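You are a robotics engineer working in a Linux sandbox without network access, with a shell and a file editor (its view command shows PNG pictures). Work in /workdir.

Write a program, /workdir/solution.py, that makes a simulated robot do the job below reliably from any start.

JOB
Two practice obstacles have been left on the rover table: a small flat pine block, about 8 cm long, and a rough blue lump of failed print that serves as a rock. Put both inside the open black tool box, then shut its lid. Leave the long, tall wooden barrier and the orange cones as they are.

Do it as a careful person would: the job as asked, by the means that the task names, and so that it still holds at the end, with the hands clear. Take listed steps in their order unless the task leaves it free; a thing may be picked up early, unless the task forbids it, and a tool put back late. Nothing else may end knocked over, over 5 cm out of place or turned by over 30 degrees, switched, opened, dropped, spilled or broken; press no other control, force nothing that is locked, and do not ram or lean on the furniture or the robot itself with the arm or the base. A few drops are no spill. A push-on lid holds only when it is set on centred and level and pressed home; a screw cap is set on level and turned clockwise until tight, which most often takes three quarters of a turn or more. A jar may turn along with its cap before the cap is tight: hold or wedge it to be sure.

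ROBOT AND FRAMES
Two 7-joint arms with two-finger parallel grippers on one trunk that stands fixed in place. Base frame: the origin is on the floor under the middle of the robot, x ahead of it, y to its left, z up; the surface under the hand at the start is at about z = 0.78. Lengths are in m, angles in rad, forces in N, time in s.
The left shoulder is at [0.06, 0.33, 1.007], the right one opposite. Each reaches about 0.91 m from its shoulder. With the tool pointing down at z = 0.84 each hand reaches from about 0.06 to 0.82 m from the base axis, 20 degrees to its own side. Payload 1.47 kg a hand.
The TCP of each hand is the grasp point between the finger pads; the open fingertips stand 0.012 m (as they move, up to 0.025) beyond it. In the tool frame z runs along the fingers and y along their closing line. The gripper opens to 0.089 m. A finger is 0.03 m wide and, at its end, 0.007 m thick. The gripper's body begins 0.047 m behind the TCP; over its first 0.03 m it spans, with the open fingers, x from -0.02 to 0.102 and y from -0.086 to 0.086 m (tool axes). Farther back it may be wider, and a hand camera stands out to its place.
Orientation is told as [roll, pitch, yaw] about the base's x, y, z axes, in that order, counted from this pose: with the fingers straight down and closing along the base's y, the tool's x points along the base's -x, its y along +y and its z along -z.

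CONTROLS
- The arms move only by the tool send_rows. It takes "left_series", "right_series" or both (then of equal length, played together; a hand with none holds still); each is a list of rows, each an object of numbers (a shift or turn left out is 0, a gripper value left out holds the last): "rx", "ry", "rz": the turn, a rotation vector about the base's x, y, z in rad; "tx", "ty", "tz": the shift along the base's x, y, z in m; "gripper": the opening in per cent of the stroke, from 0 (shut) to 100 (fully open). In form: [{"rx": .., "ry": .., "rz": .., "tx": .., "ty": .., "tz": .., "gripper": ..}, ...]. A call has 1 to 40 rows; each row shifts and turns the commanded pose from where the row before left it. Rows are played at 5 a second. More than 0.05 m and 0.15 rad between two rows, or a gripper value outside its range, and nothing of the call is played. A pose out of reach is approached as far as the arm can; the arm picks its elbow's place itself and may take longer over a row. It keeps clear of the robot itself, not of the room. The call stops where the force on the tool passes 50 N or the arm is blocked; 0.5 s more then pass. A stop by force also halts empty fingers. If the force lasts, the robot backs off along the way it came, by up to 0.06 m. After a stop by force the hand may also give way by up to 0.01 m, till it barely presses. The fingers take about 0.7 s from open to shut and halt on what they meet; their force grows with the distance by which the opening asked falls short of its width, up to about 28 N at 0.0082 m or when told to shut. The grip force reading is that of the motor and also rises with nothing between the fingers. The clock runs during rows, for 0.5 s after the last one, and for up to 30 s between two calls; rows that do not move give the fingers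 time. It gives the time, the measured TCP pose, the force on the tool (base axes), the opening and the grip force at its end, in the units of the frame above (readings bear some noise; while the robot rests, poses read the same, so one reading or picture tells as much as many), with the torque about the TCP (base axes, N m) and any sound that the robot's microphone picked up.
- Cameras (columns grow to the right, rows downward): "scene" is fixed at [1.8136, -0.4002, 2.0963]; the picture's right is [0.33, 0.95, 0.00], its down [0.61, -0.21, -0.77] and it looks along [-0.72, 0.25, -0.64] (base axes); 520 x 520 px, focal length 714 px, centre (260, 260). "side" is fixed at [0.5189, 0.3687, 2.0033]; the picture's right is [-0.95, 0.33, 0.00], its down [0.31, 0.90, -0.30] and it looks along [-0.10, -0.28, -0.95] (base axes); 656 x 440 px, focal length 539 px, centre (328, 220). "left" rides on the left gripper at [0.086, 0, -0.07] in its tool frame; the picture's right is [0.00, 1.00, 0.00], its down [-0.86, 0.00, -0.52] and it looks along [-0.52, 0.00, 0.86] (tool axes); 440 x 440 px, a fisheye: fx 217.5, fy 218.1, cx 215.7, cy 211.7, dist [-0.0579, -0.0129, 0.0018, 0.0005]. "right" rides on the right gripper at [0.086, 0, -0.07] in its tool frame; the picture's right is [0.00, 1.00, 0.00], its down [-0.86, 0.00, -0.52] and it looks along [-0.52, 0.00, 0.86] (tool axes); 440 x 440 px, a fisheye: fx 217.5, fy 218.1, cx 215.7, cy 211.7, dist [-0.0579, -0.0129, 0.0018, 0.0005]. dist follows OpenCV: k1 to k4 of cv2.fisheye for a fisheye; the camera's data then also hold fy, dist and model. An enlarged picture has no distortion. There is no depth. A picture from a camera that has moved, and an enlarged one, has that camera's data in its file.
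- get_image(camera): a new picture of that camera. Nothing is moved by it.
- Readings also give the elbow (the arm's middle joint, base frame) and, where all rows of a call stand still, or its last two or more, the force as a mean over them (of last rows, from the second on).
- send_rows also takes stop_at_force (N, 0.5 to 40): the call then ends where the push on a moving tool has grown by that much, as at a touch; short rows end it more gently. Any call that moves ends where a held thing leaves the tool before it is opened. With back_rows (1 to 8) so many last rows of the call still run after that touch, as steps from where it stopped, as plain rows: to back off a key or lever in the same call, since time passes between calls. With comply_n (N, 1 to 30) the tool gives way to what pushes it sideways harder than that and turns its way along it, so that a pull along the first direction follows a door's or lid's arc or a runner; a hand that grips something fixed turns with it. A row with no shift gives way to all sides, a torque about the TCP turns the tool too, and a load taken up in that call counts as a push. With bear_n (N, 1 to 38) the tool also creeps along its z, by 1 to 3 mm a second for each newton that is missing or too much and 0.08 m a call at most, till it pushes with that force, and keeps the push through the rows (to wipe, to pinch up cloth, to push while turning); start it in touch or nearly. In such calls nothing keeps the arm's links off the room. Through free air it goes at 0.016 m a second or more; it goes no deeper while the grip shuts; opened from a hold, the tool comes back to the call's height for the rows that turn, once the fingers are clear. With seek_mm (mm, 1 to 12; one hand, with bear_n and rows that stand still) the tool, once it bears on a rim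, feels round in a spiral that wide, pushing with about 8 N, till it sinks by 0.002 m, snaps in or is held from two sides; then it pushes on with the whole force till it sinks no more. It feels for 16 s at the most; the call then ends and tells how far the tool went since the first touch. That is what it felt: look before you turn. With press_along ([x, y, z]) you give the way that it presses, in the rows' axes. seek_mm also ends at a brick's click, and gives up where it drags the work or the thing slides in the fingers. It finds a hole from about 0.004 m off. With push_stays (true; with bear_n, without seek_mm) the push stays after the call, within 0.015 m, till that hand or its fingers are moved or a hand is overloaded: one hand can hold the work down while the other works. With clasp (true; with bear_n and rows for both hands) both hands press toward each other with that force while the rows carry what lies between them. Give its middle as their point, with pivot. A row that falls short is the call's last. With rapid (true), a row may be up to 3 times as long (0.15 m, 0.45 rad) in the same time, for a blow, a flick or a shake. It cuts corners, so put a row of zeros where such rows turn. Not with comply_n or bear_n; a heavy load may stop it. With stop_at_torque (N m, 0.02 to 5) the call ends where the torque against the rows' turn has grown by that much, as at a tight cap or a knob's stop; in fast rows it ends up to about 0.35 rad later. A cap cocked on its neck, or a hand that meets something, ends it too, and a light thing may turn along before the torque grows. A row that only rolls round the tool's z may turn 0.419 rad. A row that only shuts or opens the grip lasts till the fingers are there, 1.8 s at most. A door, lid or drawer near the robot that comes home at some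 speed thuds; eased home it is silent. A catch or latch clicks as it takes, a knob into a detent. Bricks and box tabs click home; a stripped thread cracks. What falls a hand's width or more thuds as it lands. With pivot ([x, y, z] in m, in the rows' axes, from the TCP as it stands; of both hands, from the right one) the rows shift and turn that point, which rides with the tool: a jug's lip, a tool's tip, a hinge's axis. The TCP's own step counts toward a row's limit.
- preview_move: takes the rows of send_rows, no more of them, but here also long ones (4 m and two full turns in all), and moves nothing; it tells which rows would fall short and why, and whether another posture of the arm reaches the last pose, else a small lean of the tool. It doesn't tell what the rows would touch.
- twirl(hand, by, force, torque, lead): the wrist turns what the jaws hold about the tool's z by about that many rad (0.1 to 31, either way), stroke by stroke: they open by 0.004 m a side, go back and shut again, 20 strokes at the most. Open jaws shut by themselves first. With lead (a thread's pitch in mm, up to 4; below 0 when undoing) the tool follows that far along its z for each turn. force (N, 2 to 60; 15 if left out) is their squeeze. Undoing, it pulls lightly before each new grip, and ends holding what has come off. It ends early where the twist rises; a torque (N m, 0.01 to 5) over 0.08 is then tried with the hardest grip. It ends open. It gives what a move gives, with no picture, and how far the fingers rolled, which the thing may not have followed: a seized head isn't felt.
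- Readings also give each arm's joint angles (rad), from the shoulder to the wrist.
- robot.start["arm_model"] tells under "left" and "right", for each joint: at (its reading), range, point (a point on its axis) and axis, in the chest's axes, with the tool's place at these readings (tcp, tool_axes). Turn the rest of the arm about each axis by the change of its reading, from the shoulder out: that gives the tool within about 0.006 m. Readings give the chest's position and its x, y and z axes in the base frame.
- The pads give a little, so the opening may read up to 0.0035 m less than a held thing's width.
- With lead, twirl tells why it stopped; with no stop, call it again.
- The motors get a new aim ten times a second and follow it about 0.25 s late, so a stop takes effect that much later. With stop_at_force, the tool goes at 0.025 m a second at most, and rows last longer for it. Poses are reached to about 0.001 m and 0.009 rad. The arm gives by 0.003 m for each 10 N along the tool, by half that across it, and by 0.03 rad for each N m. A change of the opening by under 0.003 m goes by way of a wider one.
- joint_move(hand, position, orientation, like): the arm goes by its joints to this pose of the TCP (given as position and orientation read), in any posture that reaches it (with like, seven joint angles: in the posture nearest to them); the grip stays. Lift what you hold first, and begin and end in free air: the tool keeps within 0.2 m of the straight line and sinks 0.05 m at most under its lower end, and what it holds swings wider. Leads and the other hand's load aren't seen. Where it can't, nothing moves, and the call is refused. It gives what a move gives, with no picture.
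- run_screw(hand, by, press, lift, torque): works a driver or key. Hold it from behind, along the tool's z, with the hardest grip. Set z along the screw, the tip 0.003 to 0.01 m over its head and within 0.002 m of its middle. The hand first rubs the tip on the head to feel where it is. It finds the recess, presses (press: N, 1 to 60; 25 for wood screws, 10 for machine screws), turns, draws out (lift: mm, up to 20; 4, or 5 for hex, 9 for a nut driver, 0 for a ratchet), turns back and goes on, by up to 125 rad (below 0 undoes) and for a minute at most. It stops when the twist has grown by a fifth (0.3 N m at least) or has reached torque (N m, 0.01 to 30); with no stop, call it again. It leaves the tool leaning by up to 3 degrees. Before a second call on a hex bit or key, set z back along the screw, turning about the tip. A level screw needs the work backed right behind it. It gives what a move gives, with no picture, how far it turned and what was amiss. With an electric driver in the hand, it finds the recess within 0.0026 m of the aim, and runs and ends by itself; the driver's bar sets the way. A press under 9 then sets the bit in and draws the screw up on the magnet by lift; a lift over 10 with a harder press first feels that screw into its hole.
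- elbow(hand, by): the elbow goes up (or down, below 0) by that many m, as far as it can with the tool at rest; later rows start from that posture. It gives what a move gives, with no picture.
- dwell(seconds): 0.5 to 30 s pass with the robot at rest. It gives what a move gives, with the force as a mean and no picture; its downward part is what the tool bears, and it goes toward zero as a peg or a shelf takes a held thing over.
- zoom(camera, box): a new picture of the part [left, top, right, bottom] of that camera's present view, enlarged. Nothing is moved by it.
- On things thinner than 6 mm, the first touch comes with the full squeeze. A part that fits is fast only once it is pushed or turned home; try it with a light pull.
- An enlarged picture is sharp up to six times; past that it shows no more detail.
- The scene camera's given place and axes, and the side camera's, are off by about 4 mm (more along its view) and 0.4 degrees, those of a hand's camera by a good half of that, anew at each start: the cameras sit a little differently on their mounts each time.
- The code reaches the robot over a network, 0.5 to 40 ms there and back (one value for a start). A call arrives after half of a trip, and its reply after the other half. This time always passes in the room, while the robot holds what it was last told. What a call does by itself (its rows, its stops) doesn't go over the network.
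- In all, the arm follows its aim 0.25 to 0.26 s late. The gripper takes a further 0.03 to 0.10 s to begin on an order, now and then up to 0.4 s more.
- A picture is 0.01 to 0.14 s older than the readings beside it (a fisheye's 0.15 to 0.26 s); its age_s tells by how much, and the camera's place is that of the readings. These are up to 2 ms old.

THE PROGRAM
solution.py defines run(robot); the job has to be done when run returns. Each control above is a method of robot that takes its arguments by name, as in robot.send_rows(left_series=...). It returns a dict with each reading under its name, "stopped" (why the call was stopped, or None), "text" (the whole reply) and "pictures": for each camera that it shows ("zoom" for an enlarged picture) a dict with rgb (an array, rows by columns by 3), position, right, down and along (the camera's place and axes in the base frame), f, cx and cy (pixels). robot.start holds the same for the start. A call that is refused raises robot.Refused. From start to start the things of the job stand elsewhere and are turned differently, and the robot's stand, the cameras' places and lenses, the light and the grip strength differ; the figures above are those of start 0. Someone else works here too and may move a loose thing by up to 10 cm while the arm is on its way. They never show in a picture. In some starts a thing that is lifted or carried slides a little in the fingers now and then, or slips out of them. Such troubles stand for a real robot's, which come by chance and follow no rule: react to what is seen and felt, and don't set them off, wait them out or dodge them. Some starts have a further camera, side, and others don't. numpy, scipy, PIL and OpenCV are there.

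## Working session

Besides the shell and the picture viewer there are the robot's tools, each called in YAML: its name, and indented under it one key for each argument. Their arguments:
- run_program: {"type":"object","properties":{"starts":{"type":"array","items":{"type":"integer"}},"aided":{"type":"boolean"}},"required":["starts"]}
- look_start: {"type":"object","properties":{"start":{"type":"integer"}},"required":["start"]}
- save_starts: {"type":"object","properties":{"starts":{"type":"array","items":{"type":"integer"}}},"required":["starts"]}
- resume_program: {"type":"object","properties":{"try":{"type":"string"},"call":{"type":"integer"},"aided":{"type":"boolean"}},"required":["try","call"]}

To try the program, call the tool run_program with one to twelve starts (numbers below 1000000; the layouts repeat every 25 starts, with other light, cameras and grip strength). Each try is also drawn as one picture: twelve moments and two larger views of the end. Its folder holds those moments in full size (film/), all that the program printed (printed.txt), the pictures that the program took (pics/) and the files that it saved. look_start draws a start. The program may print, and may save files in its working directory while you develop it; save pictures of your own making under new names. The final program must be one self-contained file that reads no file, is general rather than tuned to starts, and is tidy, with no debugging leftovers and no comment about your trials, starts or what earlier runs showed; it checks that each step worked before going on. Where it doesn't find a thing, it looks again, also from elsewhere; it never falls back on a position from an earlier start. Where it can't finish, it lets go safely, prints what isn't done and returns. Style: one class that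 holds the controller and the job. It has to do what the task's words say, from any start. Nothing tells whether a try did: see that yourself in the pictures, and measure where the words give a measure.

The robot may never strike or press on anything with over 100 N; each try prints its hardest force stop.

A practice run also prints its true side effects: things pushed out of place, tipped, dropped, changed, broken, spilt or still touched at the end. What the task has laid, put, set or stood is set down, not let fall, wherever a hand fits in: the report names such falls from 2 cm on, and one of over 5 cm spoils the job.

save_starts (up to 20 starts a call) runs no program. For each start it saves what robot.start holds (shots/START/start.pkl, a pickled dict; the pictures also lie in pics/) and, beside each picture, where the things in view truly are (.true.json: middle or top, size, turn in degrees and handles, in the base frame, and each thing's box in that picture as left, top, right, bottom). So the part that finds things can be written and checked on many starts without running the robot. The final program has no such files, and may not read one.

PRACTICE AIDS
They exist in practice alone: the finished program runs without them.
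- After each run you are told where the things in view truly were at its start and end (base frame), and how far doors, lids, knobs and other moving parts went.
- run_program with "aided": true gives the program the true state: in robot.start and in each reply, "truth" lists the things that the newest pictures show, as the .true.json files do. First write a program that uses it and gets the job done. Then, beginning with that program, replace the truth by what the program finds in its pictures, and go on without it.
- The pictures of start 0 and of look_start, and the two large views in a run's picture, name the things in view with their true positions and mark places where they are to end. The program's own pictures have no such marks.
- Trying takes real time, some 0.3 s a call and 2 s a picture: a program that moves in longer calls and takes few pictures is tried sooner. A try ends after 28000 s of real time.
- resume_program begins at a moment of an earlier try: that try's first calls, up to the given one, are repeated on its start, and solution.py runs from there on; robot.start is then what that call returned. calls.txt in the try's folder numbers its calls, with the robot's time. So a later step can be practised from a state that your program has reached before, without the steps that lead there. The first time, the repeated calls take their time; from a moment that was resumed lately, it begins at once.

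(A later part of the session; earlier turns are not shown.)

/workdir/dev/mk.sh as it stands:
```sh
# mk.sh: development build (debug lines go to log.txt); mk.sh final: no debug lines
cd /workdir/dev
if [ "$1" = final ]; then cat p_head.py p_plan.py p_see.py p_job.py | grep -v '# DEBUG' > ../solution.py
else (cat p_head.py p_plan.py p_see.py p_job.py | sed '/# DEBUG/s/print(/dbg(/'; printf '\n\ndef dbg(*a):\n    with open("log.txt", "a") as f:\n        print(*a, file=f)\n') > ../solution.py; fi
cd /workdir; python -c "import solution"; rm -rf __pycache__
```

```bash
cd /workdir/dev; cat p_plan.py
```

```text
    # ------------------------------------------------------------------ geometry

    @staticmethod
    def turn(axis, angle):
        """Rotation matrices about one unit axis, for one angle or an array of them."""
        cross = np.cross(np.eye(3), axis)
        angle = np.asarray(angle, float)[..., None, None]
        return np.eye(3) + np.sin(angle) * cross + (1 - np.cos(angle)) * (cross @ cross)

    @staticmethod
    def unit(vector):
        return vector / np.linalg.norm(vector, axis=-1, keepdims=True)

    @staticmethod
    def beads(first, last, radius):
        """Spheres (x, y, z, radius) that fill a capsule."""
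        count = 1 + int(np.ceil(np.linalg.norm(np.subtract(last, first)) / (0.9 * radius)))
        return [(*centre, radius) for centre in np.linspace(first, last, count)]

    @staticmethod
    def slab_distance(points, centre, half):
        over = np.abs(points - centre) - half
        return np.linalg.norm(np.maximum(over, 0), axis=-1) + np.minimum(over.max(-1), 0)

    @staticmethod
    def rod_distance(points, first, last):
        along = np.subtract(last, first)
        share = np.clip((points - first) @ along / (along @ along), 0, 1)
        return np.linalg.norm(points - first - share[..., None] * along, axis=-1)

    def box_frame(self):
        return np.array([self.box[0], self.box[1], 0.0]), self.turn(UP, self.box[2])

    def in_box(self, name):
        if name not in self.things:
            return False
        origin, axes = self.box_frame()
        return bool((np.abs((self.things[name]["centre"] - origin) @ axes)[:2] < TUB_RINGS[0][:2]).all())

    # ------------------------------------------------------------------ the arms

    def read_arm(self, hand):
        """The arm's axes and its links' spheres in the base frame, at the start's readings."""
        model = self.state["arm_model"][hand]
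        origin, chest = np.array(self.state["chest position"]), np.array(self.state["chest axes"])
        points = origin + np.array(model["point"]) @ chest
        axes = self.unit(np.array(model["axis"]) @ chest)
        tool = Rotation.from_matrix((np.array(model["tool_axes"]) @ chest).T).as_matrix()
        upper = self.unit(points[2] - points[1])
        fore = axes[4] * np.sign(axes[4] @ (points[4] - points[3]))
        frames = {1: (points[1], axes[1], upper), 2: (points[2], axes[3], upper),
                  3: (points[4], axes[3], fore), 4: (points[4], axes[5], fore),
                  5: (points[5], axes[5], tool[:, 2])}
        links, spheres = [], []
        for link, first, last, radius in ARM_CAPSULES:
            at, y, z = frames[link]
            for bead in self.beads(first, last, radius):
                links.append(link)
                spheres.append([*(at + np.array(bead[:3]) @ [np.cross(y, z), -HANDS[hand] * y, z]), radius])
        limits = np.array(model["range"]) + [0.08, -0.08]
        limits[3], limits[5] = ELBOW_RANGE, WRIST_RANGE
        return {"zero": np.array(model["at"]), "limits": limits, "points": points, "axes": axes,
                "tcp": origin + np.array(model["tcp"]) @ chest, "tool": tool,
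                "links": np.array(links), "spheres": np.array(spheres)}

    def joints(self, hand):
        return np.array(self.state[hand + "_joint angles"])

    def pose(self, hand):
        turned = Rotation.from_euler("xyz", self.state[hand + "_orientation"]).as_matrix()
        return np.array(self.state[hand + "_position"]), turned @ TOOL_DOWN

    def chain(self, hand, postures):
        """How each link is turned and shifted from the start, for an array of postures."""
        arm = self.arms[hand]
        turned, shift, turns, shifts = np.eye(3), 0.0, [], []
        for angle, axis, point in zip((postures - arm["zero"]).T, arm["axes"], arm["points"]):
            further = turned @ self.turn(axis, angle)
            shift, turned = shift + (turned - further) @ point, further
            turns.append(turned)
            shifts.append(shift)
        return np.stack(turns, 1), np.stack(shifts, 1)

    def forward(self, hand, postures):
        """TCP places, tool axes and Jacobians."""
        arm = self.arms[hand]
        turns, shifts = self.chain(hand, postures)
        tcp = turns[:, 6] @ arm["tcp"] + shifts[:, 6]
        axes = np.einsum("nkij,kj->nki", turns, arm["axes"])
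        points = np.einsum("nkij,kj->nki", turns, arm["points"]) + shifts
        jacobian = np.concatenate([np.cross(axes, tcp[:, None] - points), axes], 2)
        return tcp, turns[:, 6] @ arm["tool"], jacobian.transpose(0, 2, 1)

    def inverse(self, hand, postures, places, tools, steps):
        """The postures nearest to the given ones that reach the poses, and what they miss by."""
        limits = self.arms[hand]["limits"]
        for step in range(steps + 1):
            tcp, tool, jacobian = self.forward(hand, postures)
            twist = Rotation.from_matrix(tools @ tool.transpose(0, 2, 1)).as_rotvec()
            error = np.concatenate([places - tcp, twist], 1)
            if step == steps:
                return postures, np.abs(error).max(1)
            across = jacobian.transpose(0, 2, 1)
            change = (across @ np.linalg.solve(jacobian @ across + 1e-4 * np.eye(6), error[..., None]))[..., 0]
            change *= 0.5 / np.maximum(np.abs(change).max(1, keepdims=True), 0.5)
            postures = np.clip(postures + change, limits[:, 0], limits[:, 1])

    def follow(self, hand, seeds, places, tools, steps):
        """The postures along strokes that begin near the seeds, and what each stroke misses by."""
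        track, misses = [seeds], []
        for index in range(places.shape[1]):
            postures, miss = self.inverse(hand, track[-1], places[:, index], tools[:, index], 3 if index else steps)
            track.append(postures)
            misses.append(miss)
        track = np.stack(track[1:], 1)
        return track, np.where(np.abs(np.diff(track, axis=1)).max((1, 2)) < 0.45, np.max(misses, 0), 1)

    @staticmethod
    def fingertip(width):
        """How far the fingertips stand beyond the TCP at this opening."""
        return 0.025 - 0.013 * (width / STROKE) ** 3

    def body(self, hand, postures, width, load=()):
        """Centres, radii and parts ("arm", "palm", "finger", "load") of the spheres round an arm."""
        arm = self.arms[hand]
        palm = [bead for capsule in PALM_CAPSULES for bead in self.beads(*capsule)]
        fingers = []
        for side in (1, -1):
            knuckle = (0, side * (0.038 + 0.4 * width), -0.062)
            palm += self.beads(knuckle, (0, side * 0.045, -0.09), 0.017)
            palm += self.beads(knuckle, (0, side * (width / 2 + 0.01), -0.033), 0.016)
            for x in (-0.008, 0.008):
                fingers += self.beads((x, side * (width / 2 + 0.007), -0.012),
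                                      (x, side * (width / 2 + 0.003), self.fingertip(width) - 0.008), 0.01)
        own = np.array(palm + fingers + list(load))
        rest = np.concatenate([arm["spheres"][:, :3], arm["tcp"] + own[:, :3] @ arm["tool"].T])
        links = np.concatenate([arm["links"], np.full(len(own), 6)])
        parts = np.repeat(["arm", "palm", "finger", "load"], [len(arm["links"]), len(palm), len(fingers), len(load)])
        turns, shifts = self.chain(hand, postures)
        centres = np.concatenate([rest[links == link] @ turns[:, link].transpose(0, 2, 1) + shifts[:, link, None]
                                  for link in range(1, 7)], 1)
        return centres, np.concatenate([arm["spheres"][:, 3], own[:, 3]]), parts, links

    # ------------------------------------------------------------------ planning

    def clearance(self, hand, postures, width, load=(), touching=None, lid=None):
        """The free room round the arm in each posture.

        touching names what the fingers are meant to meet: "lid", or the thing that they
        take up or set down. Without it the whole hand keeps above all that is on the table.
        A load always stays over the table.
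        """
        centres, radii, parts, links = self.body(hand, postures, width, load)
        tips = (parts == "finger") | (parts == "load")
        origin, axes = self.box_frame()
        local = (centres - origin) @ axes

        depth = np.clip(RIM_Z - local[..., 2], 0, None)
        over = np.abs(local[..., :2]) - [0.186, 0.089] + 0.047 * depth[..., None]
        wall = np.abs(np.linalg.norm(np.maximum(over, 0), axis=-1) + np.minimum(over.max(-1), 0) - 0.01) - 0.005
        above = local[..., 2] - RIM_Z
        room = np.hypot(np.maximum(wall, 0), np.maximum(above, 0)) + np.minimum(np.maximum(wall, above), 0)

        on_lid = (local - HINGE) @ self.turn([1, 0, 0], self.lid if lid is None else lid)
        to_lid = np.minimum(self.slab_distance(on_lid, [0, 0.108, 0.025], [0.2, 0.106, 0.031]),
                            self.slab_distance(on_lid, [0, 0.106, 0.07], [0.078, 0.012, 0.017]))
        if touching == "lid":
            to_lid = np.where(tips, 1.0, to_lid + np.where(parts == "arm", 0, 0.012))
        room = np.minimum(room, to_lid)

        low = touching in SIZES
        ground = np.where(low & (links >= 5), np.where(tips, 0, TABLE_Z), CLUTTER_Z - 0.02)
        room = np.minimum(room, centres[..., 2] - ground)
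        room = np.minimum(room, self.slab_distance(centres[..., ::2], [self.border - 0.012, 0], [0.012, BORDER_Z]))
        room = np.minimum(room, np.where(parts == "load", centres[..., 0] - self.border, 1))
        for name, thing in self.things.items():
            if low and name != touching:
                near = (centres - thing["centre"]) @ self.turn(UP, thing["yaw"])
                room = np.minimum(room, self.slab_distance(near, 0, thing["size"] / 2) + 0.01)

        other = "left" if hand == "right" else "right"
        turns, shifts = self.chain(other, self.joints(other)[None])
        corners = np.einsum("kij,kj->ki", turns[0], self.arms[other]["points"]) + shifts[0]
        line = [corners[1] - 0.3 * UP, corners[1], corners[3], corners[4], corners[6], self.pose(other)[0]]
        for first, last in zip(line, line[1:]):
            room = np.minimum(room, self.rod_distance(centres, first, last) - 0.11)
        room = np.minimum(room, np.linalg.norm(centres[..., :2], axis=-1) - np.where(centres[..., 2] > 1.45, 0.12, 0.05))
        shoulder = self.arms[hand]["points"][1]
        room = np.minimum(room, np.where(links >= 4, self.rod_distance(centres, shoulder - 0.3 * UP, shoulder) - 0.11, 1))
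        return (room - radii).min(1)

    def search(self, hand, low, high, poses, merit):
        """Evolve the parameters of a stroke together with the arm's posture for it.

        poses(parameters) gives the stroke's TCP places and tool axes, merit(parameters, postures)
        its worth and its clearance. Returns the best stroke, or None if the arm has room for none.
        """
        low, high = np.array(low, float), np.array(high, float)
        limits, shoulder = self.arms[hand]["limits"], self.arms[hand]["points"][1]
        params = self.rng.uniform(low, high, (1200, len(low)))
        seeds = self.rng.uniform([-0.9, -0.2, -1.3, 0.7, -1.3, 0.6, -2.6], [0.9, 1.2, 1.3, 2.2, 1.3, 2.3, 2.6], (len(params), 7))
        toward = poses(params)[0][:, 0] - shoulder
        seeds[:, 0] += -HANDS[hand] * np.arctan2(toward[:, 1], toward[:, 0])
        kept = None
        for spread in (0.14, 0.1, 0.07, 0.05, 0.035, 0.025, 0.015, 0):
            track, miss = self.follow(hand, seeds, *poses(params), 8 if kept else 20)
            useful = np.argsort(miss)[:max(60, np.sum(miss < 0.002))]
            params, track, miss = params[useful], track[useful], miss[useful]
            worth, room = merit(params, track)
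            spare = np.minimum(track - limits[:, 0], limits[:, 1] - track).min(1)
            worth = worth - 0.03 * np.maximum(0.2 - spare, 0).sum(1) - 0.0004 * (track[:, 0, [2, 4]] ** 2).sum(1)
            found = [worth - np.where(miss < 0.002, 0, 1 + miss), room, params, track]
            if kept:
                found = [np.concatenate(pair) for pair in zip(found, kept)]
            order = np.argsort(-found[0])[:24]
            kept = [values[order] for values in found]
            params = np.repeat(kept[2], 14, 0)
            params = np.clip(params + spread * (high - low) * self.rng.normal(size=params.shape) * self.rng.random((len(params), 1)), low, high)
            seeds = np.repeat(kept[3][:, 0], 14, 0) + 2 * spread * self.rng.normal(size=(len(params), 7))
        worth, room, params, track = (values[0] for values in kept)
        if worth < -0.5 or room < LEAST_ROOM:
            return None
        places, tools = poses(params[None])
        return {"hand": hand, "worth": worth, "room": room, "params": params, "entry": track[0],
                "poses": poses, "merit": merit, "places": places[0], "tools": tools[0]}

    def adjust(self, plan, limit):
        """Shift a stroke to the latest measurements; False if it has to be planned anew instead."""
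        params = plan["params"][None]
        places, tools = plan["poses"](params)
        track, miss = self.follow(plan["hand"], self.joints(plan["hand"])[None], places, tools, 10)
        room = plan["merit"](params, track)[1][0]
        change = max(np.abs(places[0] - plan["places"]).max(), 0.05 * np.abs(tools[0] - plan["tools"]).max())
        print("  adjust", round(change, 4), "room", round(plan["room"], 4), round(room, 4), "miss", miss.round(4))  # DEBUG
        if change > limit or miss[0] > 0.003 or room < min(plan["room"] - 0.005, GOOD_ROOM):
            return False
        plan.update(places=places[0], tools=tools[0])
        return True

    def stroke_room(self, hand, tracks, *args, **options):
        return self.clearance(hand, tracks.reshape(-1, 7), *args, **options).reshape(len(tracks), -1)

    def over(self, spots, floor, tools, width, leans):
        """A stroke that comes down to where the fingertips just clear the floor over a spot."""
        tip, ahead = self.fingertip(width), tools[..., 2]
        places = spots - (tip - 0.008) * ahead
        places[:, 2] = floor + TIP_GAP - tip * ahead[:, 2] + 0.015 * np.abs(tools[:, 2, 0])
        ways = np.column_stack([leans, np.ones(len(leans))])
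        return places[:, None] + ways[:, None] * RISES[:, None], np.repeat(tools[:, None], len(RISES), 1)

    def plan_grasp(self, hand, name, pitches, side, play):
        """Parameters: the camera's end of the thing, the tool's pitch, and the lean of the way in."""
        width = self.things[name]["size"][side]
        opening = min(width + play, STROKE)

        def poses(params):
            thing = self.things[name]
            yaw = thing["yaw"] + np.pi * (params[:, 0] > 0) + (1 - side) * np.pi / 2
            tools = self.turn(UP, yaw) @ self.turn([0, 1, 0], params[:, 1]) @ TOOL_DOWN
            return self.over(thing["centre"], TABLE_Z, tools, width, params[:, 2:] + tools[:, :2, 2] / tools[:, 2:, 2])

        def merit(params, tracks):
            room = self.stroke_room(hand, tracks, opening, touching=name).min(1)
            awkward = 0.04 * params[:, 1] ** 2 + 0.05 * (params[:, 2:] ** 2).sum(1) + max(0.025 + width - opening, 0)
            return np.minimum(room, 0.025) - awkward, room

        plan = self.search(hand, [-1, pitches[0], -0.3, -0.3], [1, pitches[1], 0.3, 0.3], poses, merit)
        return plan and dict(plan, width=width, opening=opening)

    def load_of(self, name, grasp):
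        """Spheres round a thing in the axes of the tool that has grasped it."""
        thing = self.things[name]
        x, y = np.maximum(thing["size"][:2] / 2 - 0.011, 0)
        beads = np.array(self.beads((-x, -y, 0), (x, -y, 0), 0.017) + self.beads((-x, y, 0), (x, y, 0), 0.017))
        centres = thing["centre"] * [1, 1, 0] + (TABLE_Z + 0.012) * UP + beads[:, :3] @ self.turn(UP, thing["yaw"]).T
        return np.column_stack([(centres - grasp["places"][-1]) @ grasp["tools"][-1], beads[:, 3]])

    def plan_set_down(self, name, grasp, load, in_box):
        """Parameters: the spot, the thing's turn and slight tilt, and the lean of the way in."""
        hand, pitch = grasp["hand"], grasp["params"][1]

        def poses(params):
            origin, axes = self.box_frame() if in_box else (np.zeros(3), np.eye(3))
            x, y, yaw, roll, tilt = params[:, :5].T
            tools = axes @ self.turn(UP, yaw) @ self.turn([1, 0, 0], roll) @ self.turn([0, 1, 0], pitch + tilt) @ TOOL_DOWN
            spots = origin + np.column_stack([x, y]) @ axes[:, :2].T
            return self.over(spots, FLOOR_Z if in_box else TABLE_Z, tools, grasp["width"], params[:, 5:] @ axes[:2, :2].T)

        def merit(params, tracks):
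            room = self.stroke_room(hand, tracks, grasp["width"] + LET_GO, load, touching=name).min(1)
            tidy = 0.1 * (params[:, 3:5] ** 2).sum(1) + 0.008 * (params[:, 5:] ** 2).sum(1)
            if in_box:
                return np.minimum(room, 0.03) - tidy, room
            return np.minimum(room, 0.06) - 4 * tidy - 0.1 * HANDS[hand] * params[:, 1], room

        low, high = ([-0.16, -0.06], [0.16, 0.06]) if in_box else ([self.border + 0.09, -0.15], [self.border + 0.25, 0.15])
        return self.search(hand, [*low, -4, -0.2, -0.2, -0.5, -0.5], [*high, 4, 0.2, 0.2, 0.5, 0.5], poses, merit)

    def plan_lid(self, hand):
        """Parameters: the spot on the handle, the camera's side, the tool's lean along the handle,
        and its lean round the handle with the lid open and shut."""
        share = np.concatenate([[0], np.linspace(0, 1, 15), [1]])
        back = np.concatenate([[0.05], np.zeros(15), [0.05]])
        angles = self.lid * (1 - share)

        def poses(params):
            origin, axes = self.box_frame()
            along, side, lean, first, last = params.T
            tools = self.turn([0, 1, 0], lean) @ self.turn(UP, np.pi * (side > 0)) @ TOOL_DOWN
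            tools = self.turn([1, 0, 0], np.outer(first, 1 - share) + np.outer(last, share)) @ tools[:, None]
            tips = np.outer(along, [1, 0, 0]) + [0, HANDLE[1], LID_TOP + 0.006] + np.outer(0.015 * np.abs(np.sin(lean)), UP)
            places = tips[:, None] - tools[..., 2] * (self.fingertip(HANDLE_WIDTH) + back[:, None])
            swing = self.turn([1, 0, 0], angles)
            return origin + (HINGE + np.einsum("kij,nkj->nki", swing, places)) @ axes.T, axes @ swing @ tools

        def merit(params, tracks):
            lid = np.tile(angles[::2], len(tracks))
            room = self.stroke_room(hand, tracks[:, ::2], HANDLE_OPENING, touching="lid", lid=lid).min(1)
            return np.minimum(room, 0.028) - 0.02 * params[:, 2] ** 2 - 0.05 * (params[:, 3:] ** 2).sum(1), room

        return self.search(hand, [-0.035, -1, -0.7, -0.45, -0.45], [0.035, 1, 0.7, 0.45, 0.45], poses, merit)

    def plan_lookout(self, hand, target):
        """Parameters: the tool's turn and lean as it points at a spot on the table, and its distance."""
        def poses(params):
            yaw, roll, pitch, distance = params.T
            tools = self.turn(UP, yaw) @ self.turn([1, 0, 0], roll) @ self.turn([0, 1, 0], pitch) @ TOOL_DOWN
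            places = [*target, TABLE_Z] - tools[..., 2] * distance[:, None]
            return np.repeat(places[:, None], 2, 1), np.repeat(tools[:, None], 2, 1)

        def merit(params, tracks):
            room = self.clearance(hand, tracks[:, 0], STROKE)
            return np.minimum(room, 0.05) - 0.05 * (params[:, 1:3] ** 2).sum(1), room

        return self.search(hand, [-np.pi, -0.8, -0.8, 0.25], [np.pi, 0.8, 0.8, 0.45], poses, merit)

    def plan_route(self, hand, goal, load):
        """Postures between which the joints can go straight to the goal (two random trees), if any."""
        ends, width = np.array([self.joints(hand), goal]), self.state[hand + "_width"]
        room_at_ends, limits = self.clearance(hand, ends, width, load), self.arms[hand]["limits"]
        if room_at_ends[1] < 2 * LEAST_ROOM:
            return []

        def advance(first, last, margin):
            """The furthest posture on the way that keeps the margin, or near the ends nearly their own room."""
            postures = np.linspace(first, last, 2 + int(np.abs(last - first).max() / 0.04))
            away = np.abs(postures[:, None, :6] - ends[:, :6]).max(2)
            wanted = np.minimum((room_at_ends + 0.06 * away).min(1) - 0.004, margin)
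            blocked = self.clearance(hand, postures, width, load) < wanted
            return postures[max(blocked.argmax() - 2, 0)] if blocked.any() else last

        def grow(tree, aim, margin):
            branch = tree[np.linalg.norm((np.array([path[-1] for path in tree]) - aim)[:, :6], axis=1).argmin()]
            branch = branch + [advance(branch[-1], aim, margin)]
            if np.abs(branch[-1] - branch[-2]).max() > 0.05:
                tree.append(branch)
            return branch

        trees = [[[ends[0]]], [[ends[1]]]]
        for attempt in range(3000):
            margin, side = np.interp(attempt, [400, 1600], [0.04, 0.02]), attempt % 2
            near = trees[side][self.rng.integers(len(trees[side]))][-1]
            spread = self.rng.normal(size=7) * self.rng.uniform(0.2, 0.9)
            aim = np.clip(near + self.rng.random() * (ends[1 - side] - near) / 2 + spread, limits[:, 0], limits[:, 1])
            grown = grow(trees[side], aim if attempt else ends[0], margin)
            facing = grow(trees[1 - side], grown[-1], margin)
            if facing[-1] is grown[-1]:
                route = (grown + facing[-2::-1])[::1 - 2 * side]
                break
        else:
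            return []
        for _ in range(60):
            first, last = np.sort(self.rng.uniform(0, len(route) - 1, 2))
            cut = [route[int(at)] + at % 1 * (route[int(at) + 1] - route[int(at)]) for at in (first, last)]
            if int(last) > int(first) and advance(*cut, margin) is cut[1]:
                route = route[:int(first) + 1] + cut + route[int(last) + 1:]
        short = [0]
        while short[-1] < len(route) - 1:
            short.append(next(index for index in range(len(route) - 1, short[-1], -1) if index == short[-1] + 1
                              or advance(route[short[-1]], route[index], margin) is route[index]))
        return [route[index] for index in short[1:]]

    def legs(self, hand, first, last):
        """Cut a straight way of the joints into legs so short that joint_move keeps to it."""
        postures = np.linspace(first, last, 21)
        centres, _, parts, links = self.body(hand, postures, STROKE)
        heights = centres[:, (links >= 2) & (parts != "finger"), 2]
        below = heights[1:] < self.forward(hand, postures)[0][1:, 2:] - 0.01
        sink = 20 * np.max((heights[:-1] - heights[1:]) * below)
        return np.linspace(first, last, 2 + int(max(np.abs(last - first).max() / LEG_TURN, sink / LEG_SINK)))[1:]
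```

```bash
cd /workdir/dev; cat p_see.py; head -c 3000 ../runs/016_start12/log.txt; cat ../runs/016_start12/calls.txt | head -40 | cut -c1-150
```

```text
    # ------------------------------------------------------------------ seeing

    def view(self, camera, picture):
        """A picture with its colours balanced on the table and the arms' spheres as they stand."""
        bodies = [self.body(hand, self.joints(hand)[None], self.state[hand + "_width"]) for hand in HANDS]
        spheres = np.concatenate([np.column_stack([centres[0], radii]) for centres, radii, _, _ in bodies])
        spheres[:, :3] -= picture["position"]
        spheres = spheres[np.linalg.norm(spheres[:, :3], axis=1) > spheres[:, 3] + 0.025]
        view = dict(picture, camera=camera, spheres=spheres, rgb=picture["rgb"].astype(np.float32))
        colours, seen = self.sample(view, self.grid((0.28, 1.1), (-0.6, 0.6), TABLE_Z, 0.02))
        colours = colours[seen]
        colours = colours[np.ptp(colours, axis=1) < 0.35 * colours.max(1)]
        if len(colours) > 20:
            view["rgb"] *= 200 / np.median(colours[colours.sum(1) >= np.median(colours.sum(1))], axis=0)
        return view

    def look(self, *cameras):
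        """New views of the given cameras, or of all, once the arms have come to rest."""
        self.act("dwell", seconds=0.5)
        return [self.view(camera, self.robot.get_image(camera=camera)["pictures"][camera])
                for camera in cameras or self.cameras]

    @staticmethod
    def grid(x_range, y_range, z, cell):
        x, y = np.meshgrid(np.arange(*x_range, cell), np.arange(*y_range, cell), indexing="ij")
        return np.stack([x, y, np.full_like(x, z)], -1)

    @staticmethod
    def project(view, points):
        rays = points - view["position"]
        flat, depth = np.stack([rays @ view["right"], rays @ view["down"]], -1), rays @ view["along"]
        if view.get("model") == "fisheye":
            spread = np.linalg.norm(flat, axis=-1) + 1e-9
            angle = np.arctan2(spread, depth)
            bent = angle * np.polyval([*view["dist"][::-1], 1], angle ** 2)
            scale = np.where(angle < 1.05, bent, 9) / spread
        else:
            scale = 1 / np.maximum(depth, 1e-3)
        return flat * scale[..., None] * [view["f"], view.get("fy", view["f"])] + [view["cx"] - 0.5, view["cy"] - 0.5]

    def in_sight(self, view, points):
        """Which points lie in the picture and behind no part of the arms."""
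        pixels = self.project(view, points)
        seen = ((pixels > 3) & (pixels < np.array(view["rgb"].shape[1::-1]) - 4)).all(-1)
        rays = points - view["position"]
        length = np.linalg.norm(rays, axis=-1)
        for *centre, radius in view["spheres"]:
            along = rays @ centre / length
            seen &= (along < 0) | (along > length) | (np.dot(centre, centre) - along ** 2 > radius ** 2)
        return seen

    def sample(self, view, points):
        """The colours at which a view shows a grid of points, and where it shows them at all."""
        pixels = self.project(view, points).astype(np.float32)
        return cv2.remap(view["rgb"], pixels, None, cv2.INTER_LINEAR), self.in_sight(view, points)

    @staticmethod
    def coloured(name, colours):
        red, green, blue = np.moveaxis(colours, -1, 0)
        if name == "blue lump":
            return (blue - red > 0.22 * (blue + red + 30)) & (blue > 1.15 * green)
        return (red - blue > 0.095 * (red + blue + 40)) & (green > 0.68 * red) & (green < 1.02 * red) & (red > 60)

    def find_border(self, views):
        """The x at which the table's wooden near border ends."""
        points = self.grid((0.08, 0.4), (-0.5, 0.5), TABLE_Z, 0.003)
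        edges = []
        for view in views:
            colours, seen = self.sample(view, points)
            enough = seen.sum(1) > 40
            wooden = enough & ((self.coloured("pine block", colours) & seen).sum(1) > 0.5 * seen.sum(1))
            if wooden.any() and view["position"][0] > 0.15:
                edges.append(points[wooden, 0, 0].max())
        if edges:
            self.border = float(np.median(edges))
        return bool(edges)

    def box_hulls(self, box, lid):
        """The corners of the tub and of the lid, each a convex body, in the base frame."""
        angles = np.radians([quarter + step for quarter in (0, 90, 180, 270) for step in (1, 30, 60, 89)])
        circle = np.column_stack([np.cos(angles), np.sin(angles)])
        tub, cover = (np.concatenate([np.column_stack([np.sign(circle) * [x - r, y - r] + r * circle, np.full(16, z)])
                                      for x, y, r, z in rings]) for rings in (TUB_RINGS, LID_RINGS))
        cover = HINGE + (cover - HINGE * [0, 1, 0]) @ self.turn([1, 0, 0], lid).T
        return [hull @ self.turn(UP, box[2]).T + [box[0], box[1], 0] for hull in (tub, cover)]

    def flatten(self, view, hulls):
        """A pinhole projection from a view's place that is aimed at the box."""
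        ahead = self.unit(np.concatenate(hulls).mean(0) - view["position"])
        across = self.unit(np.cross([0.1, 0, 1], ahead))
        axes = np.column_stack([across, np.cross(ahead, across), ahead])

        def flat(points):
            rays = (points - view["position"]) @ axes
            return (rays[..., :2] / np.maximum(rays[..., 2:], 0.01)).astype(np.float32)
        return flat

    @staticmethod
    def outside(corners, points):
        """How far plane points lie outside the convex hull of the corners."""
        ring = cv2.convexHull(corners)[:, 0]
        sides = np.roll(ring, -1, 0) - ring
        normals = np.column_stack([sides[:, 1], -sides[:, 0]]) / np.linalg.norm(sides, axis=1, keepdims=True)
        return (points @ normals.T - (ring * normals).sum(1)).max(-1)

    def guess_box(self, views):
        """The place and turn at which the box's sections best fill what is dark in every view."""
        cell, heights = 0.01, (0.8, 0.89, 0.98, 1.07)
        local = self.grid((-0.36, 0.365), (-0.36, 0.365), 0, cell)
        yaws = np.radians(np.arange(0, 360, 5))
        scores = 0
        for z in heights:
            points = self.grid((0.2, 1.25), (-0.8, 0.8), z, cell)
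            bright, witnesses = 0, 0
            for view in views:
                colours, seen = self.sample(view, points)
                bright, witnesses = bright + (seen & (colours.max(-1) > 120)), witnesses + seen
            solid = np.where(bright > 0, -1, np.minimum(witnesses, 2) / 2).astype(np.float32)
            layer = []
            for yaw in yaws:
                section = local @ self.turn(UP, yaw) + z * UP
                distance = np.minimum(self.slab_distance(section, [0, 0, 0.5], [0.195, 0.098, RIM_Z - 0.5]),
                                      self.slab_distance((section - HINGE) @ self.turn([1, 0, 0], self.lid),
                                                         [0, 0.106, 0.027], [0.195, 0.1, 0.027]))
                kernel = (distance < 0) - 0.25 * ((distance > 0.015) & (distance < 0.045))
                layer.append(cv2.filter2D(solid, -1, kernel.astype(np.float32), borderType=cv2.BORDER_CONSTANT))
            scores = scores + np.array(layer)
        turn, row, column = np.unravel_index(scores.argmax(), scores.shape)
        return np.array([*points[row, column, :2], yaws[turn]])

    def outline_edges(self, view, state, shift, reach):
        """Match the box's outline in a view to dark-to-bright edges within reach (m) of it.

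        Returns the outline's points as weights on the hulls' corners, the edges' pixels,
        their normals, and how many points were in sight.
        """
        hulls = self.box_hulls(state[:3], state[3])
        corners, flat = np.concatenate(hulls), self.flatten(view, hulls)
        weights, onward = [], []
        for own, other, offset in ((hulls[0], hulls[1], 0), (hulls[1], hulls[0], len(hulls[0]))):
            ring = np.eye(len(corners))[cv2.convexHull(flat(own), returnPoints=False)[:, 0] + offset]
            for first, last in zip(ring, np.roll(ring, -1, 0)):
                count = int(np.linalg.norm((last - first) @ corners) / 0.008 + 0.6)
                mixed = first + np.outer((np.arange(count) + 0.5) / max(count, 1), last - first)
                mixed = mixed[self.outside(flat(other), flat(mixed @ corners)) > 0.006]
                weights += list(mixed)
                onward += [0.01 * (last - first)] * len(mixed)
        weights, onward = np.reshape(weights, (-1, len(corners))), np.reshape(onward, (-1, len(corners)))
        seen = self.in_sight(view, weights @ corners)
        weights, onward = weights[seen], onward[seen]
        pixels = self.project(view, weights @ corners)
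        normals = self.unit(self.project(view, (weights + onward) @ corners) - pixels)[:, ::-1] * [1, -1]
        span = 3 + np.ceil(reach * view["f"] / np.linalg.norm(corners.mean(0) - view["position"]))
        steps = np.arange(-span, span + 0.1, 0.5)
        lines = (pixels + shift * view["f"])[:, None] + normals[:, None] * steps[:, None]
        grey = map_coordinates(view["rgb"].mean(2), [lines[..., 1], lines[..., 0]], order=1, mode="nearest")
        rise = (grey[:, 4:] - grey[:, :-4]) * (grey[:, :-4] < 125)
        peak = rise[:, 2:-2].argmax(1)[:, None] + np.arange(5)
        near = np.take_along_axis(rise, peak, 1)
        share = np.maximum(near - 0.5 * near[:, 2:3], 0) + 1e-9
        offsets = (steps[2:-2][peak] * share).sum(1) / share.sum(1)
        sharp = near[:, 2] > 30
        edges = pixels + shift * view["f"] + normals * offsets[:, None]
        return weights[sharp], edges[sharp], normals[sharp], len(weights)

    def fit_box(self, views, box, lid):
        """Refine the box's place, turn and lid angle, and each camera's aim, on the outline."""
        known = np.concatenate([self.aims.get(view["camera"], np.zeros(2)) for view in views])
        doubt = np.repeat([0.001 if view["camera"] in self.aims else 0.003 if view["camera"] in HANDS else 0.008
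                           for view in views], 2)
        state = np.concatenate([box, [lid], known])
        trust = np.concatenate([[10, 10, 5, 20], 1 / doubt])
        for reach in (0.025, 0.018, 0.012, 0.006, 0.003, 0.002):
            if reach < 0.005 and abs(state[3] - LID_OPEN) < 0.05:
                state[3], trust[3] = LID_OPEN, 1e5
            found = [self.outline_edges(view, state, shift, reach) for view, shift in zip(views, state[4:].reshape(-1, 2))]

            def misfit(values):
                corners = np.concatenate(self.box_hulls(values[:3], values[3]))
                return np.concatenate([((self.project(view, weights @ corners) + shift * view["f"] - edges) * normals).sum(1)
                                       for view, shift, (weights, edges, normals, _) in zip(views, values[4:].reshape(-1, 2), found)])
            for _ in range(3):
                error = misfit(state)
                slopes = np.column_stack([misfit(state + 1e-5 * step) - error for step in np.eye(len(state))]) / 1e-5
                weight = 0.5 / np.sqrt(1 + (error / (0.5 + 100 * reach)) ** 2)
                pull = np.concatenate([np.zeros(4), state[4:] - known])
                change = np.linalg.lstsq(np.concatenate([slopes * weight[:, None], np.diag(trust)]),
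                                         np.concatenate([error * weight, pull * trust]), rcond=None)[0]
                state = state - change / max(1, *np.abs(change[:4]) / [0.02, 0.02, 0.1, 0.1])
                state[3] = np.clip(state[3], -0.02, LID_OPEN + 0.1)
        matched = np.sum(np.abs(misfit(state)) < 1.2) / max(sum(entry[3] for entry in found), 100)
        return state[:3], state[3], state[4:].reshape(-1, 2), matched

    def find_box(self, views):
        """Update the box's place, its lid and what lies in it; False if its outline is not matched."""
        fits = [] if self.box is None else [self.fit_box(views, self.box, lid) for lid in {self.lid, LID_OPEN, 0.0}]
        if all(fit[3] < 0.6 for fit in fits):
            fits.append(self.fit_box(views, self.guess_box(views), self.lid))
        box, lid, aims, matched = max(fits, key=lambda fit: fit[3])
        print("box", box.round(4), round(np.degrees(lid), 1), [round(float(fit[3]), 2) for fit in fits])  # DEBUG
        if matched < 0.4:
            return False
        for name in filter(self.in_box, self.things):
            thing, turned = self.things[name], box[2] - self.box[2]
            centre = [*box[:2], 0] + self.turn(UP, turned) @ (thing["centre"] - [*self.box[:2], 0])
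            thing.update(centre=centre, yaw=thing["yaw"] + turned)
        self.box, self.lid = box, lid
        self.aims.update({view["camera"]: aim for view, aim in zip(views, aims) if view["camera"] not in HANDS})
        return True

    def sightings(self, name, view, x_range, y_range, cell):
        """Patches of the thing's colour and about its size that a view shows lying on the table.

        A patch that runs out of sight is more doubtful: it may be the end of something longer.
        """
        size = np.array(SIZES[name])
        points = self.grid(x_range, y_range, TABLE_Z + SEEN_HEIGHT[name], cell)
        colours, seen = self.sample(view, points)
        rays = view["position"] - points
        at_border = points[..., 0] + rays[..., 0] * (BORDER_Z - points[..., 2]) / rays[..., 2]
        seen &= np.minimum(at_border, points[..., 0]) > self.border + 0.005
        mask = (self.coloured(name, colours) & seen).astype(np.uint8)
        mask = cv2.morphologyEx(cv2.morphologyEx(mask, cv2.MORPH_CLOSE, np.ones((3, 3))), cv2.MORPH_OPEN, np.ones((3, 3)))
        inner = cv2.erode(seen.astype(np.uint8), np.ones((5, 5)), borderValue=0)
        found = []
        for contour in cv2.findContours(mask, cv2.RETR_EXTERNAL, cv2.CHAIN_APPROX_NONE)[0]:
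            (column, row), sides, angle = cv2.minAreaRect(contour)
            centre = points[0, 0] + [row * cell, column * cell, 0]
            yaw = np.radians((90 if sides[0] > sides[1] else 0) - angle)
            sight = self.unit(view["position"] - centre)
            smear = np.abs(sight @ self.turn(UP, yaw))[:2] / sight[2] * 2 * SEEN_HEIGHT[name]
            extent = (np.sort(sides)[::-1] + 1) * cell - smear
            cut = inner[contour[:, 0, 1], contour[:, 0, 0]].min() == 0
            doubt = np.abs(extent / size[:2] - 1).max() + 0.25 * cut
            if doubt < 0.7 and cv2.contourArea(contour) > 0.55 * sides[0] * sides[1]:
                found.append({"centre": centre, "yaw": yaw, "extent": extent, "doubt": doubt, "camera": view["camera"],
                              "range": np.linalg.norm(view["position"] - centre)})
        return found

    def find_thing(self, name, views, least_vote=0.2):
        """Search the whole table; the nearest sighting at the place on which the views agree best wins."""
        found = [entry for view in views
                 for entry in self.sightings(name, view, (self.border, self.border + 0.9), (-0.9, 0.9), 0.003)]
        groups = [[other for other in found if np.linalg.norm(other["centre"] - entry["centre"]) < 0.04] for entry in found]
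        votes = [sum(max(0.6 - other["doubt"], 0) for other in group)
                 * 0.4 ** sum(np.linalg.norm(place - entry["centre"]) < 0.04 for place in self.misses[name])
                 for entry, group in zip(found, groups)]
        print("find", name, [(f["camera"], f["centre"][:2].round(3).tolist(), round(float(f["doubt"]), 2)) for f in found])  # DEBUG
        if not found or max(votes) < least_vote:
            return False
        best = min(groups[int(np.argmax(votes))], key=lambda entry: entry["range"] + 2 * entry["doubt"])
        self.things[name] = {"centre": best["centre"], "yaw": best["yaw"], "size": np.array(SIZES[name])}
        return True

    def dismiss(self, name):
        """Forget where a thing was thought to be, and trust sightings at that place less."""
        self.misses[name].append(self.things.pop(name)["centre"])

    def look_closely(self, hand, name):
        """Measure a thing from the hand above it; False if it isn't near where it was thought to be."""
        thing = self.things[name]
        x, y, _ = thing["centre"]
        found = self.sightings(name, self.look(hand)[0], (x - 0.16, x + 0.16), (y - 0.16, y + 0.16), 0.001)
        print("close", name, [(f["centre"][:2].round(4).tolist(), round(np.degrees(f["yaw"])), f["extent"].round(3).tolist()) for f in found])  # DEBUG
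        if not found:
            self.dismiss(name)
            return False
        best = min(found, key=lambda entry: entry["doubt"])
        turned = (best["yaw"] - thing["yaw"] + np.pi / 2) % np.pi - np.pi / 2
        thing.update(centre=best["centre"], yaw=thing["yaw"] + turned)
        return True
box [ 0.762  -0.1311  0.1529] 105.0 [0.82]
route 3.2 left 1 [-1.01 -0.18 -0.08  1.62  0.5   1.92  1.23]
route 15.7 right 1 [-1.01 -0.18 -0.08  1.62  0.5   1.92  1.23]
box [ 0.7619 -0.1311  0.1525] 105.0 [0.45, 0.81, 0.81]
find pine block [('right', [0.747, 0.004], 0.56), ('right', [0.394, -0.254], 0.04), ('left', [0.976, -0.826], 0.64), ('left', [0.391, -0.257], 0.06), ('right', [0.394, -0.252], 0.04), ('left', [0.392, -0.26], 0.09), ('scene', [0.386, -0.255], 0.03), ('right', [0.395, -0.248], 0.03), ('left', [1.036, -0.576], 0.41), ('left', [0.802, 0.003], 0.66), ('left', [0.388, -0.262], 0.11)]
find blue lump [('right', [0.475, 0.309], 0.08), ('left', [0.475, 0.306], 0.07), ('right', [0.474, 0.308], 0.12), ('left', [0.473, 0.306], 0.01), ('scene', [0.469, 0.308], 0.04), ('right', [0.478, 0.316], 0.3), ('left', [0.472, 0.308], 0.14)]
PROBE turned [-0.48  0.66 -0.58]
route 37.3 right 3 [ 0.92  0.19 -0.06  1.84 -0.42  1.67 -0.63]
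  off 0.024 [-0.29 -0.    0.29 -0.    0.    0.   -0.01] [ 0.08 -0.02 -0.    1.65  0.06  1.95  0.35]
  off 0.028 [-0.32  0.    0.32 -0.    0.    0.   -0.01] [ 0.16 -0.    0.    1.66  0.02  1.94  0.27]
close pine block [([0.3895, -0.253], 0, [0.087, 0.048])]
  adjust 0.0055 room 0.0058 0.0058 miss [0.]
close pine block [([0.391, -0.2575], 0, [0.094, 0.048])]
  adjust 0.0045 room 0.0058 0.0058 miss [0.]
at grasp [ 0.001   0.0002 -0.0002]
width 0.0797 [-0.6, 1.0, -0.4]
lifted 64.8 0.0797 [0.7, -0.6, -1.2]
PROBE turned [-0.    0.71 -0.7 ]
  ! 75.7 send_rows stopped in row 36 (right hand): the force on the tool changed by as much as was asked; the commanded pose now  None 0.0885 0.0797
route 80.1 right 1 [-1.01 -0.18 -0.08  1.62  0.5   1.92  1.23]
PROBE ready 88.0
box [ 0.7619 -0.131   0.153 ] 105.0 [0.41, 0.84, 0.84]
find pine block [('scene', [0.382, -0.11], 0.14)]
pine block left grasp 0.033 [-0.6 -0.  -0.   0. ] 0.018
pine block right grasp 0.042 [ 0.91 -0.   -0.   -0.  ] 0.022
route 95.8 right 1 [ 0.61 -0.27 -0.01  2.3  -0.    1.11  0.64]
close pine block [([0.3817, -0.0912], -1, [0.099, 0.025])]
  adjust 0.0185 room 0.0417 0.0417 miss [0.]
close pine block [([0.3687, -0.0962], 0, [0.119, 0.026])]
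  adjust 0.013 room 0.0417 0.0417 miss [0.]
at grasp [ 0.0004 -0.0011 -0.0011]
width 0.0179 [0.3, 0.0, 3.6]
lifted 118.2 0.0179 [1.0, 0.0, -0.9]
set (np.float64(0.023), array([-0.1 , -0.01, -3.73,  0.1 ,  0.05,  0.01,  0.02]))
route 118.2 right 1 [ 0.18  0.65  0.23  1.1  -0.24  1.44  0.84]
box [ 0.7609 -0.1284  0.1489] 105.0 [0.3, 0.78, 0.78]
  adjust 0.003 room 0.0227 0.0227 miss [0.]
  ! 134.9 send_rows stopped in row 14 (right hand): the force on the tool changed by as much as was asked; the commanded pose now  None 0.0885 0.0179
at floor [-0.0001  0.0007  0.0021] [0.8, 0.1, 0.4] 0.0179
box [ 0.7605 -0.1272  0.1521] 105.0 [0.28, 0.77, 0.77]
close pine block [([0.6763, -0.1561], -25, [0.1, 0.026])]
route 142.1 right 3 [-1.01 -0.18 -0.08  1.62  0.5   1.92  1.23]
box [ 0.7611 -0.1284  0.1536] 105.0 [0.37, 0.84, 0.84]
find blue lu1 2.2 s send_rows
2 3.2 s dwell
3 3.2 s get_image
4 3.2 s get_image
5 3.2 s get_image
6 5.8 s joint_move
7 7.0 s joint_move
8 8.4 s joint_move
9 9.6 s joint_move
10 10.8 s joint_move
11 12.0 s joint_move
12 13.2 s joint_move
13 14.4 s joint_move
14 15.7 s joint_move
15 17.1 s joint_move
16 18.4 s joint_move
17 19.6 s joint_move
18 20.9 s joint_move
19 22.1 s joint_move
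20 23.4 s joint_move
21 24.6 s joint_move
22 26.0 s joint_move
23 27.0 s dwell
24 27.0 s get_image
25 27.1 s get_image
26 27.1 s get_image
27 35.2 s send_rows
28 37.3 s send_rows
29 38.6 s joint_move
30 39.7 s joint_move
31 41.1 s joint_move
32 42.2 s joint_move
33 43.7 s joint_move
34 45.0 s joint_move
35 46.0 s dwell
36 46.0 s get_image
37 52.9 s send_rows
38 53.9 s dwell
39 53.9 s get_image
40 58.7 s send_rows
```

```bash
sh /workdir/dev/mk.sh; wc /workdir/solution.py; tail -12 /workdir/solution.py
```

```text
 1028  6649 57786 /workdir/solution.py
            print("Not done: both things are in the tool box, but its lid is not seen shut.")
        else:
            print("Done: both things are in the tool box and its lid is shut.")


def run(robot):
    ToolBoxJob(robot).run()


def dbg(*a):
    with open("log.txt", "a") as f:
        print(*a, file=f)
```

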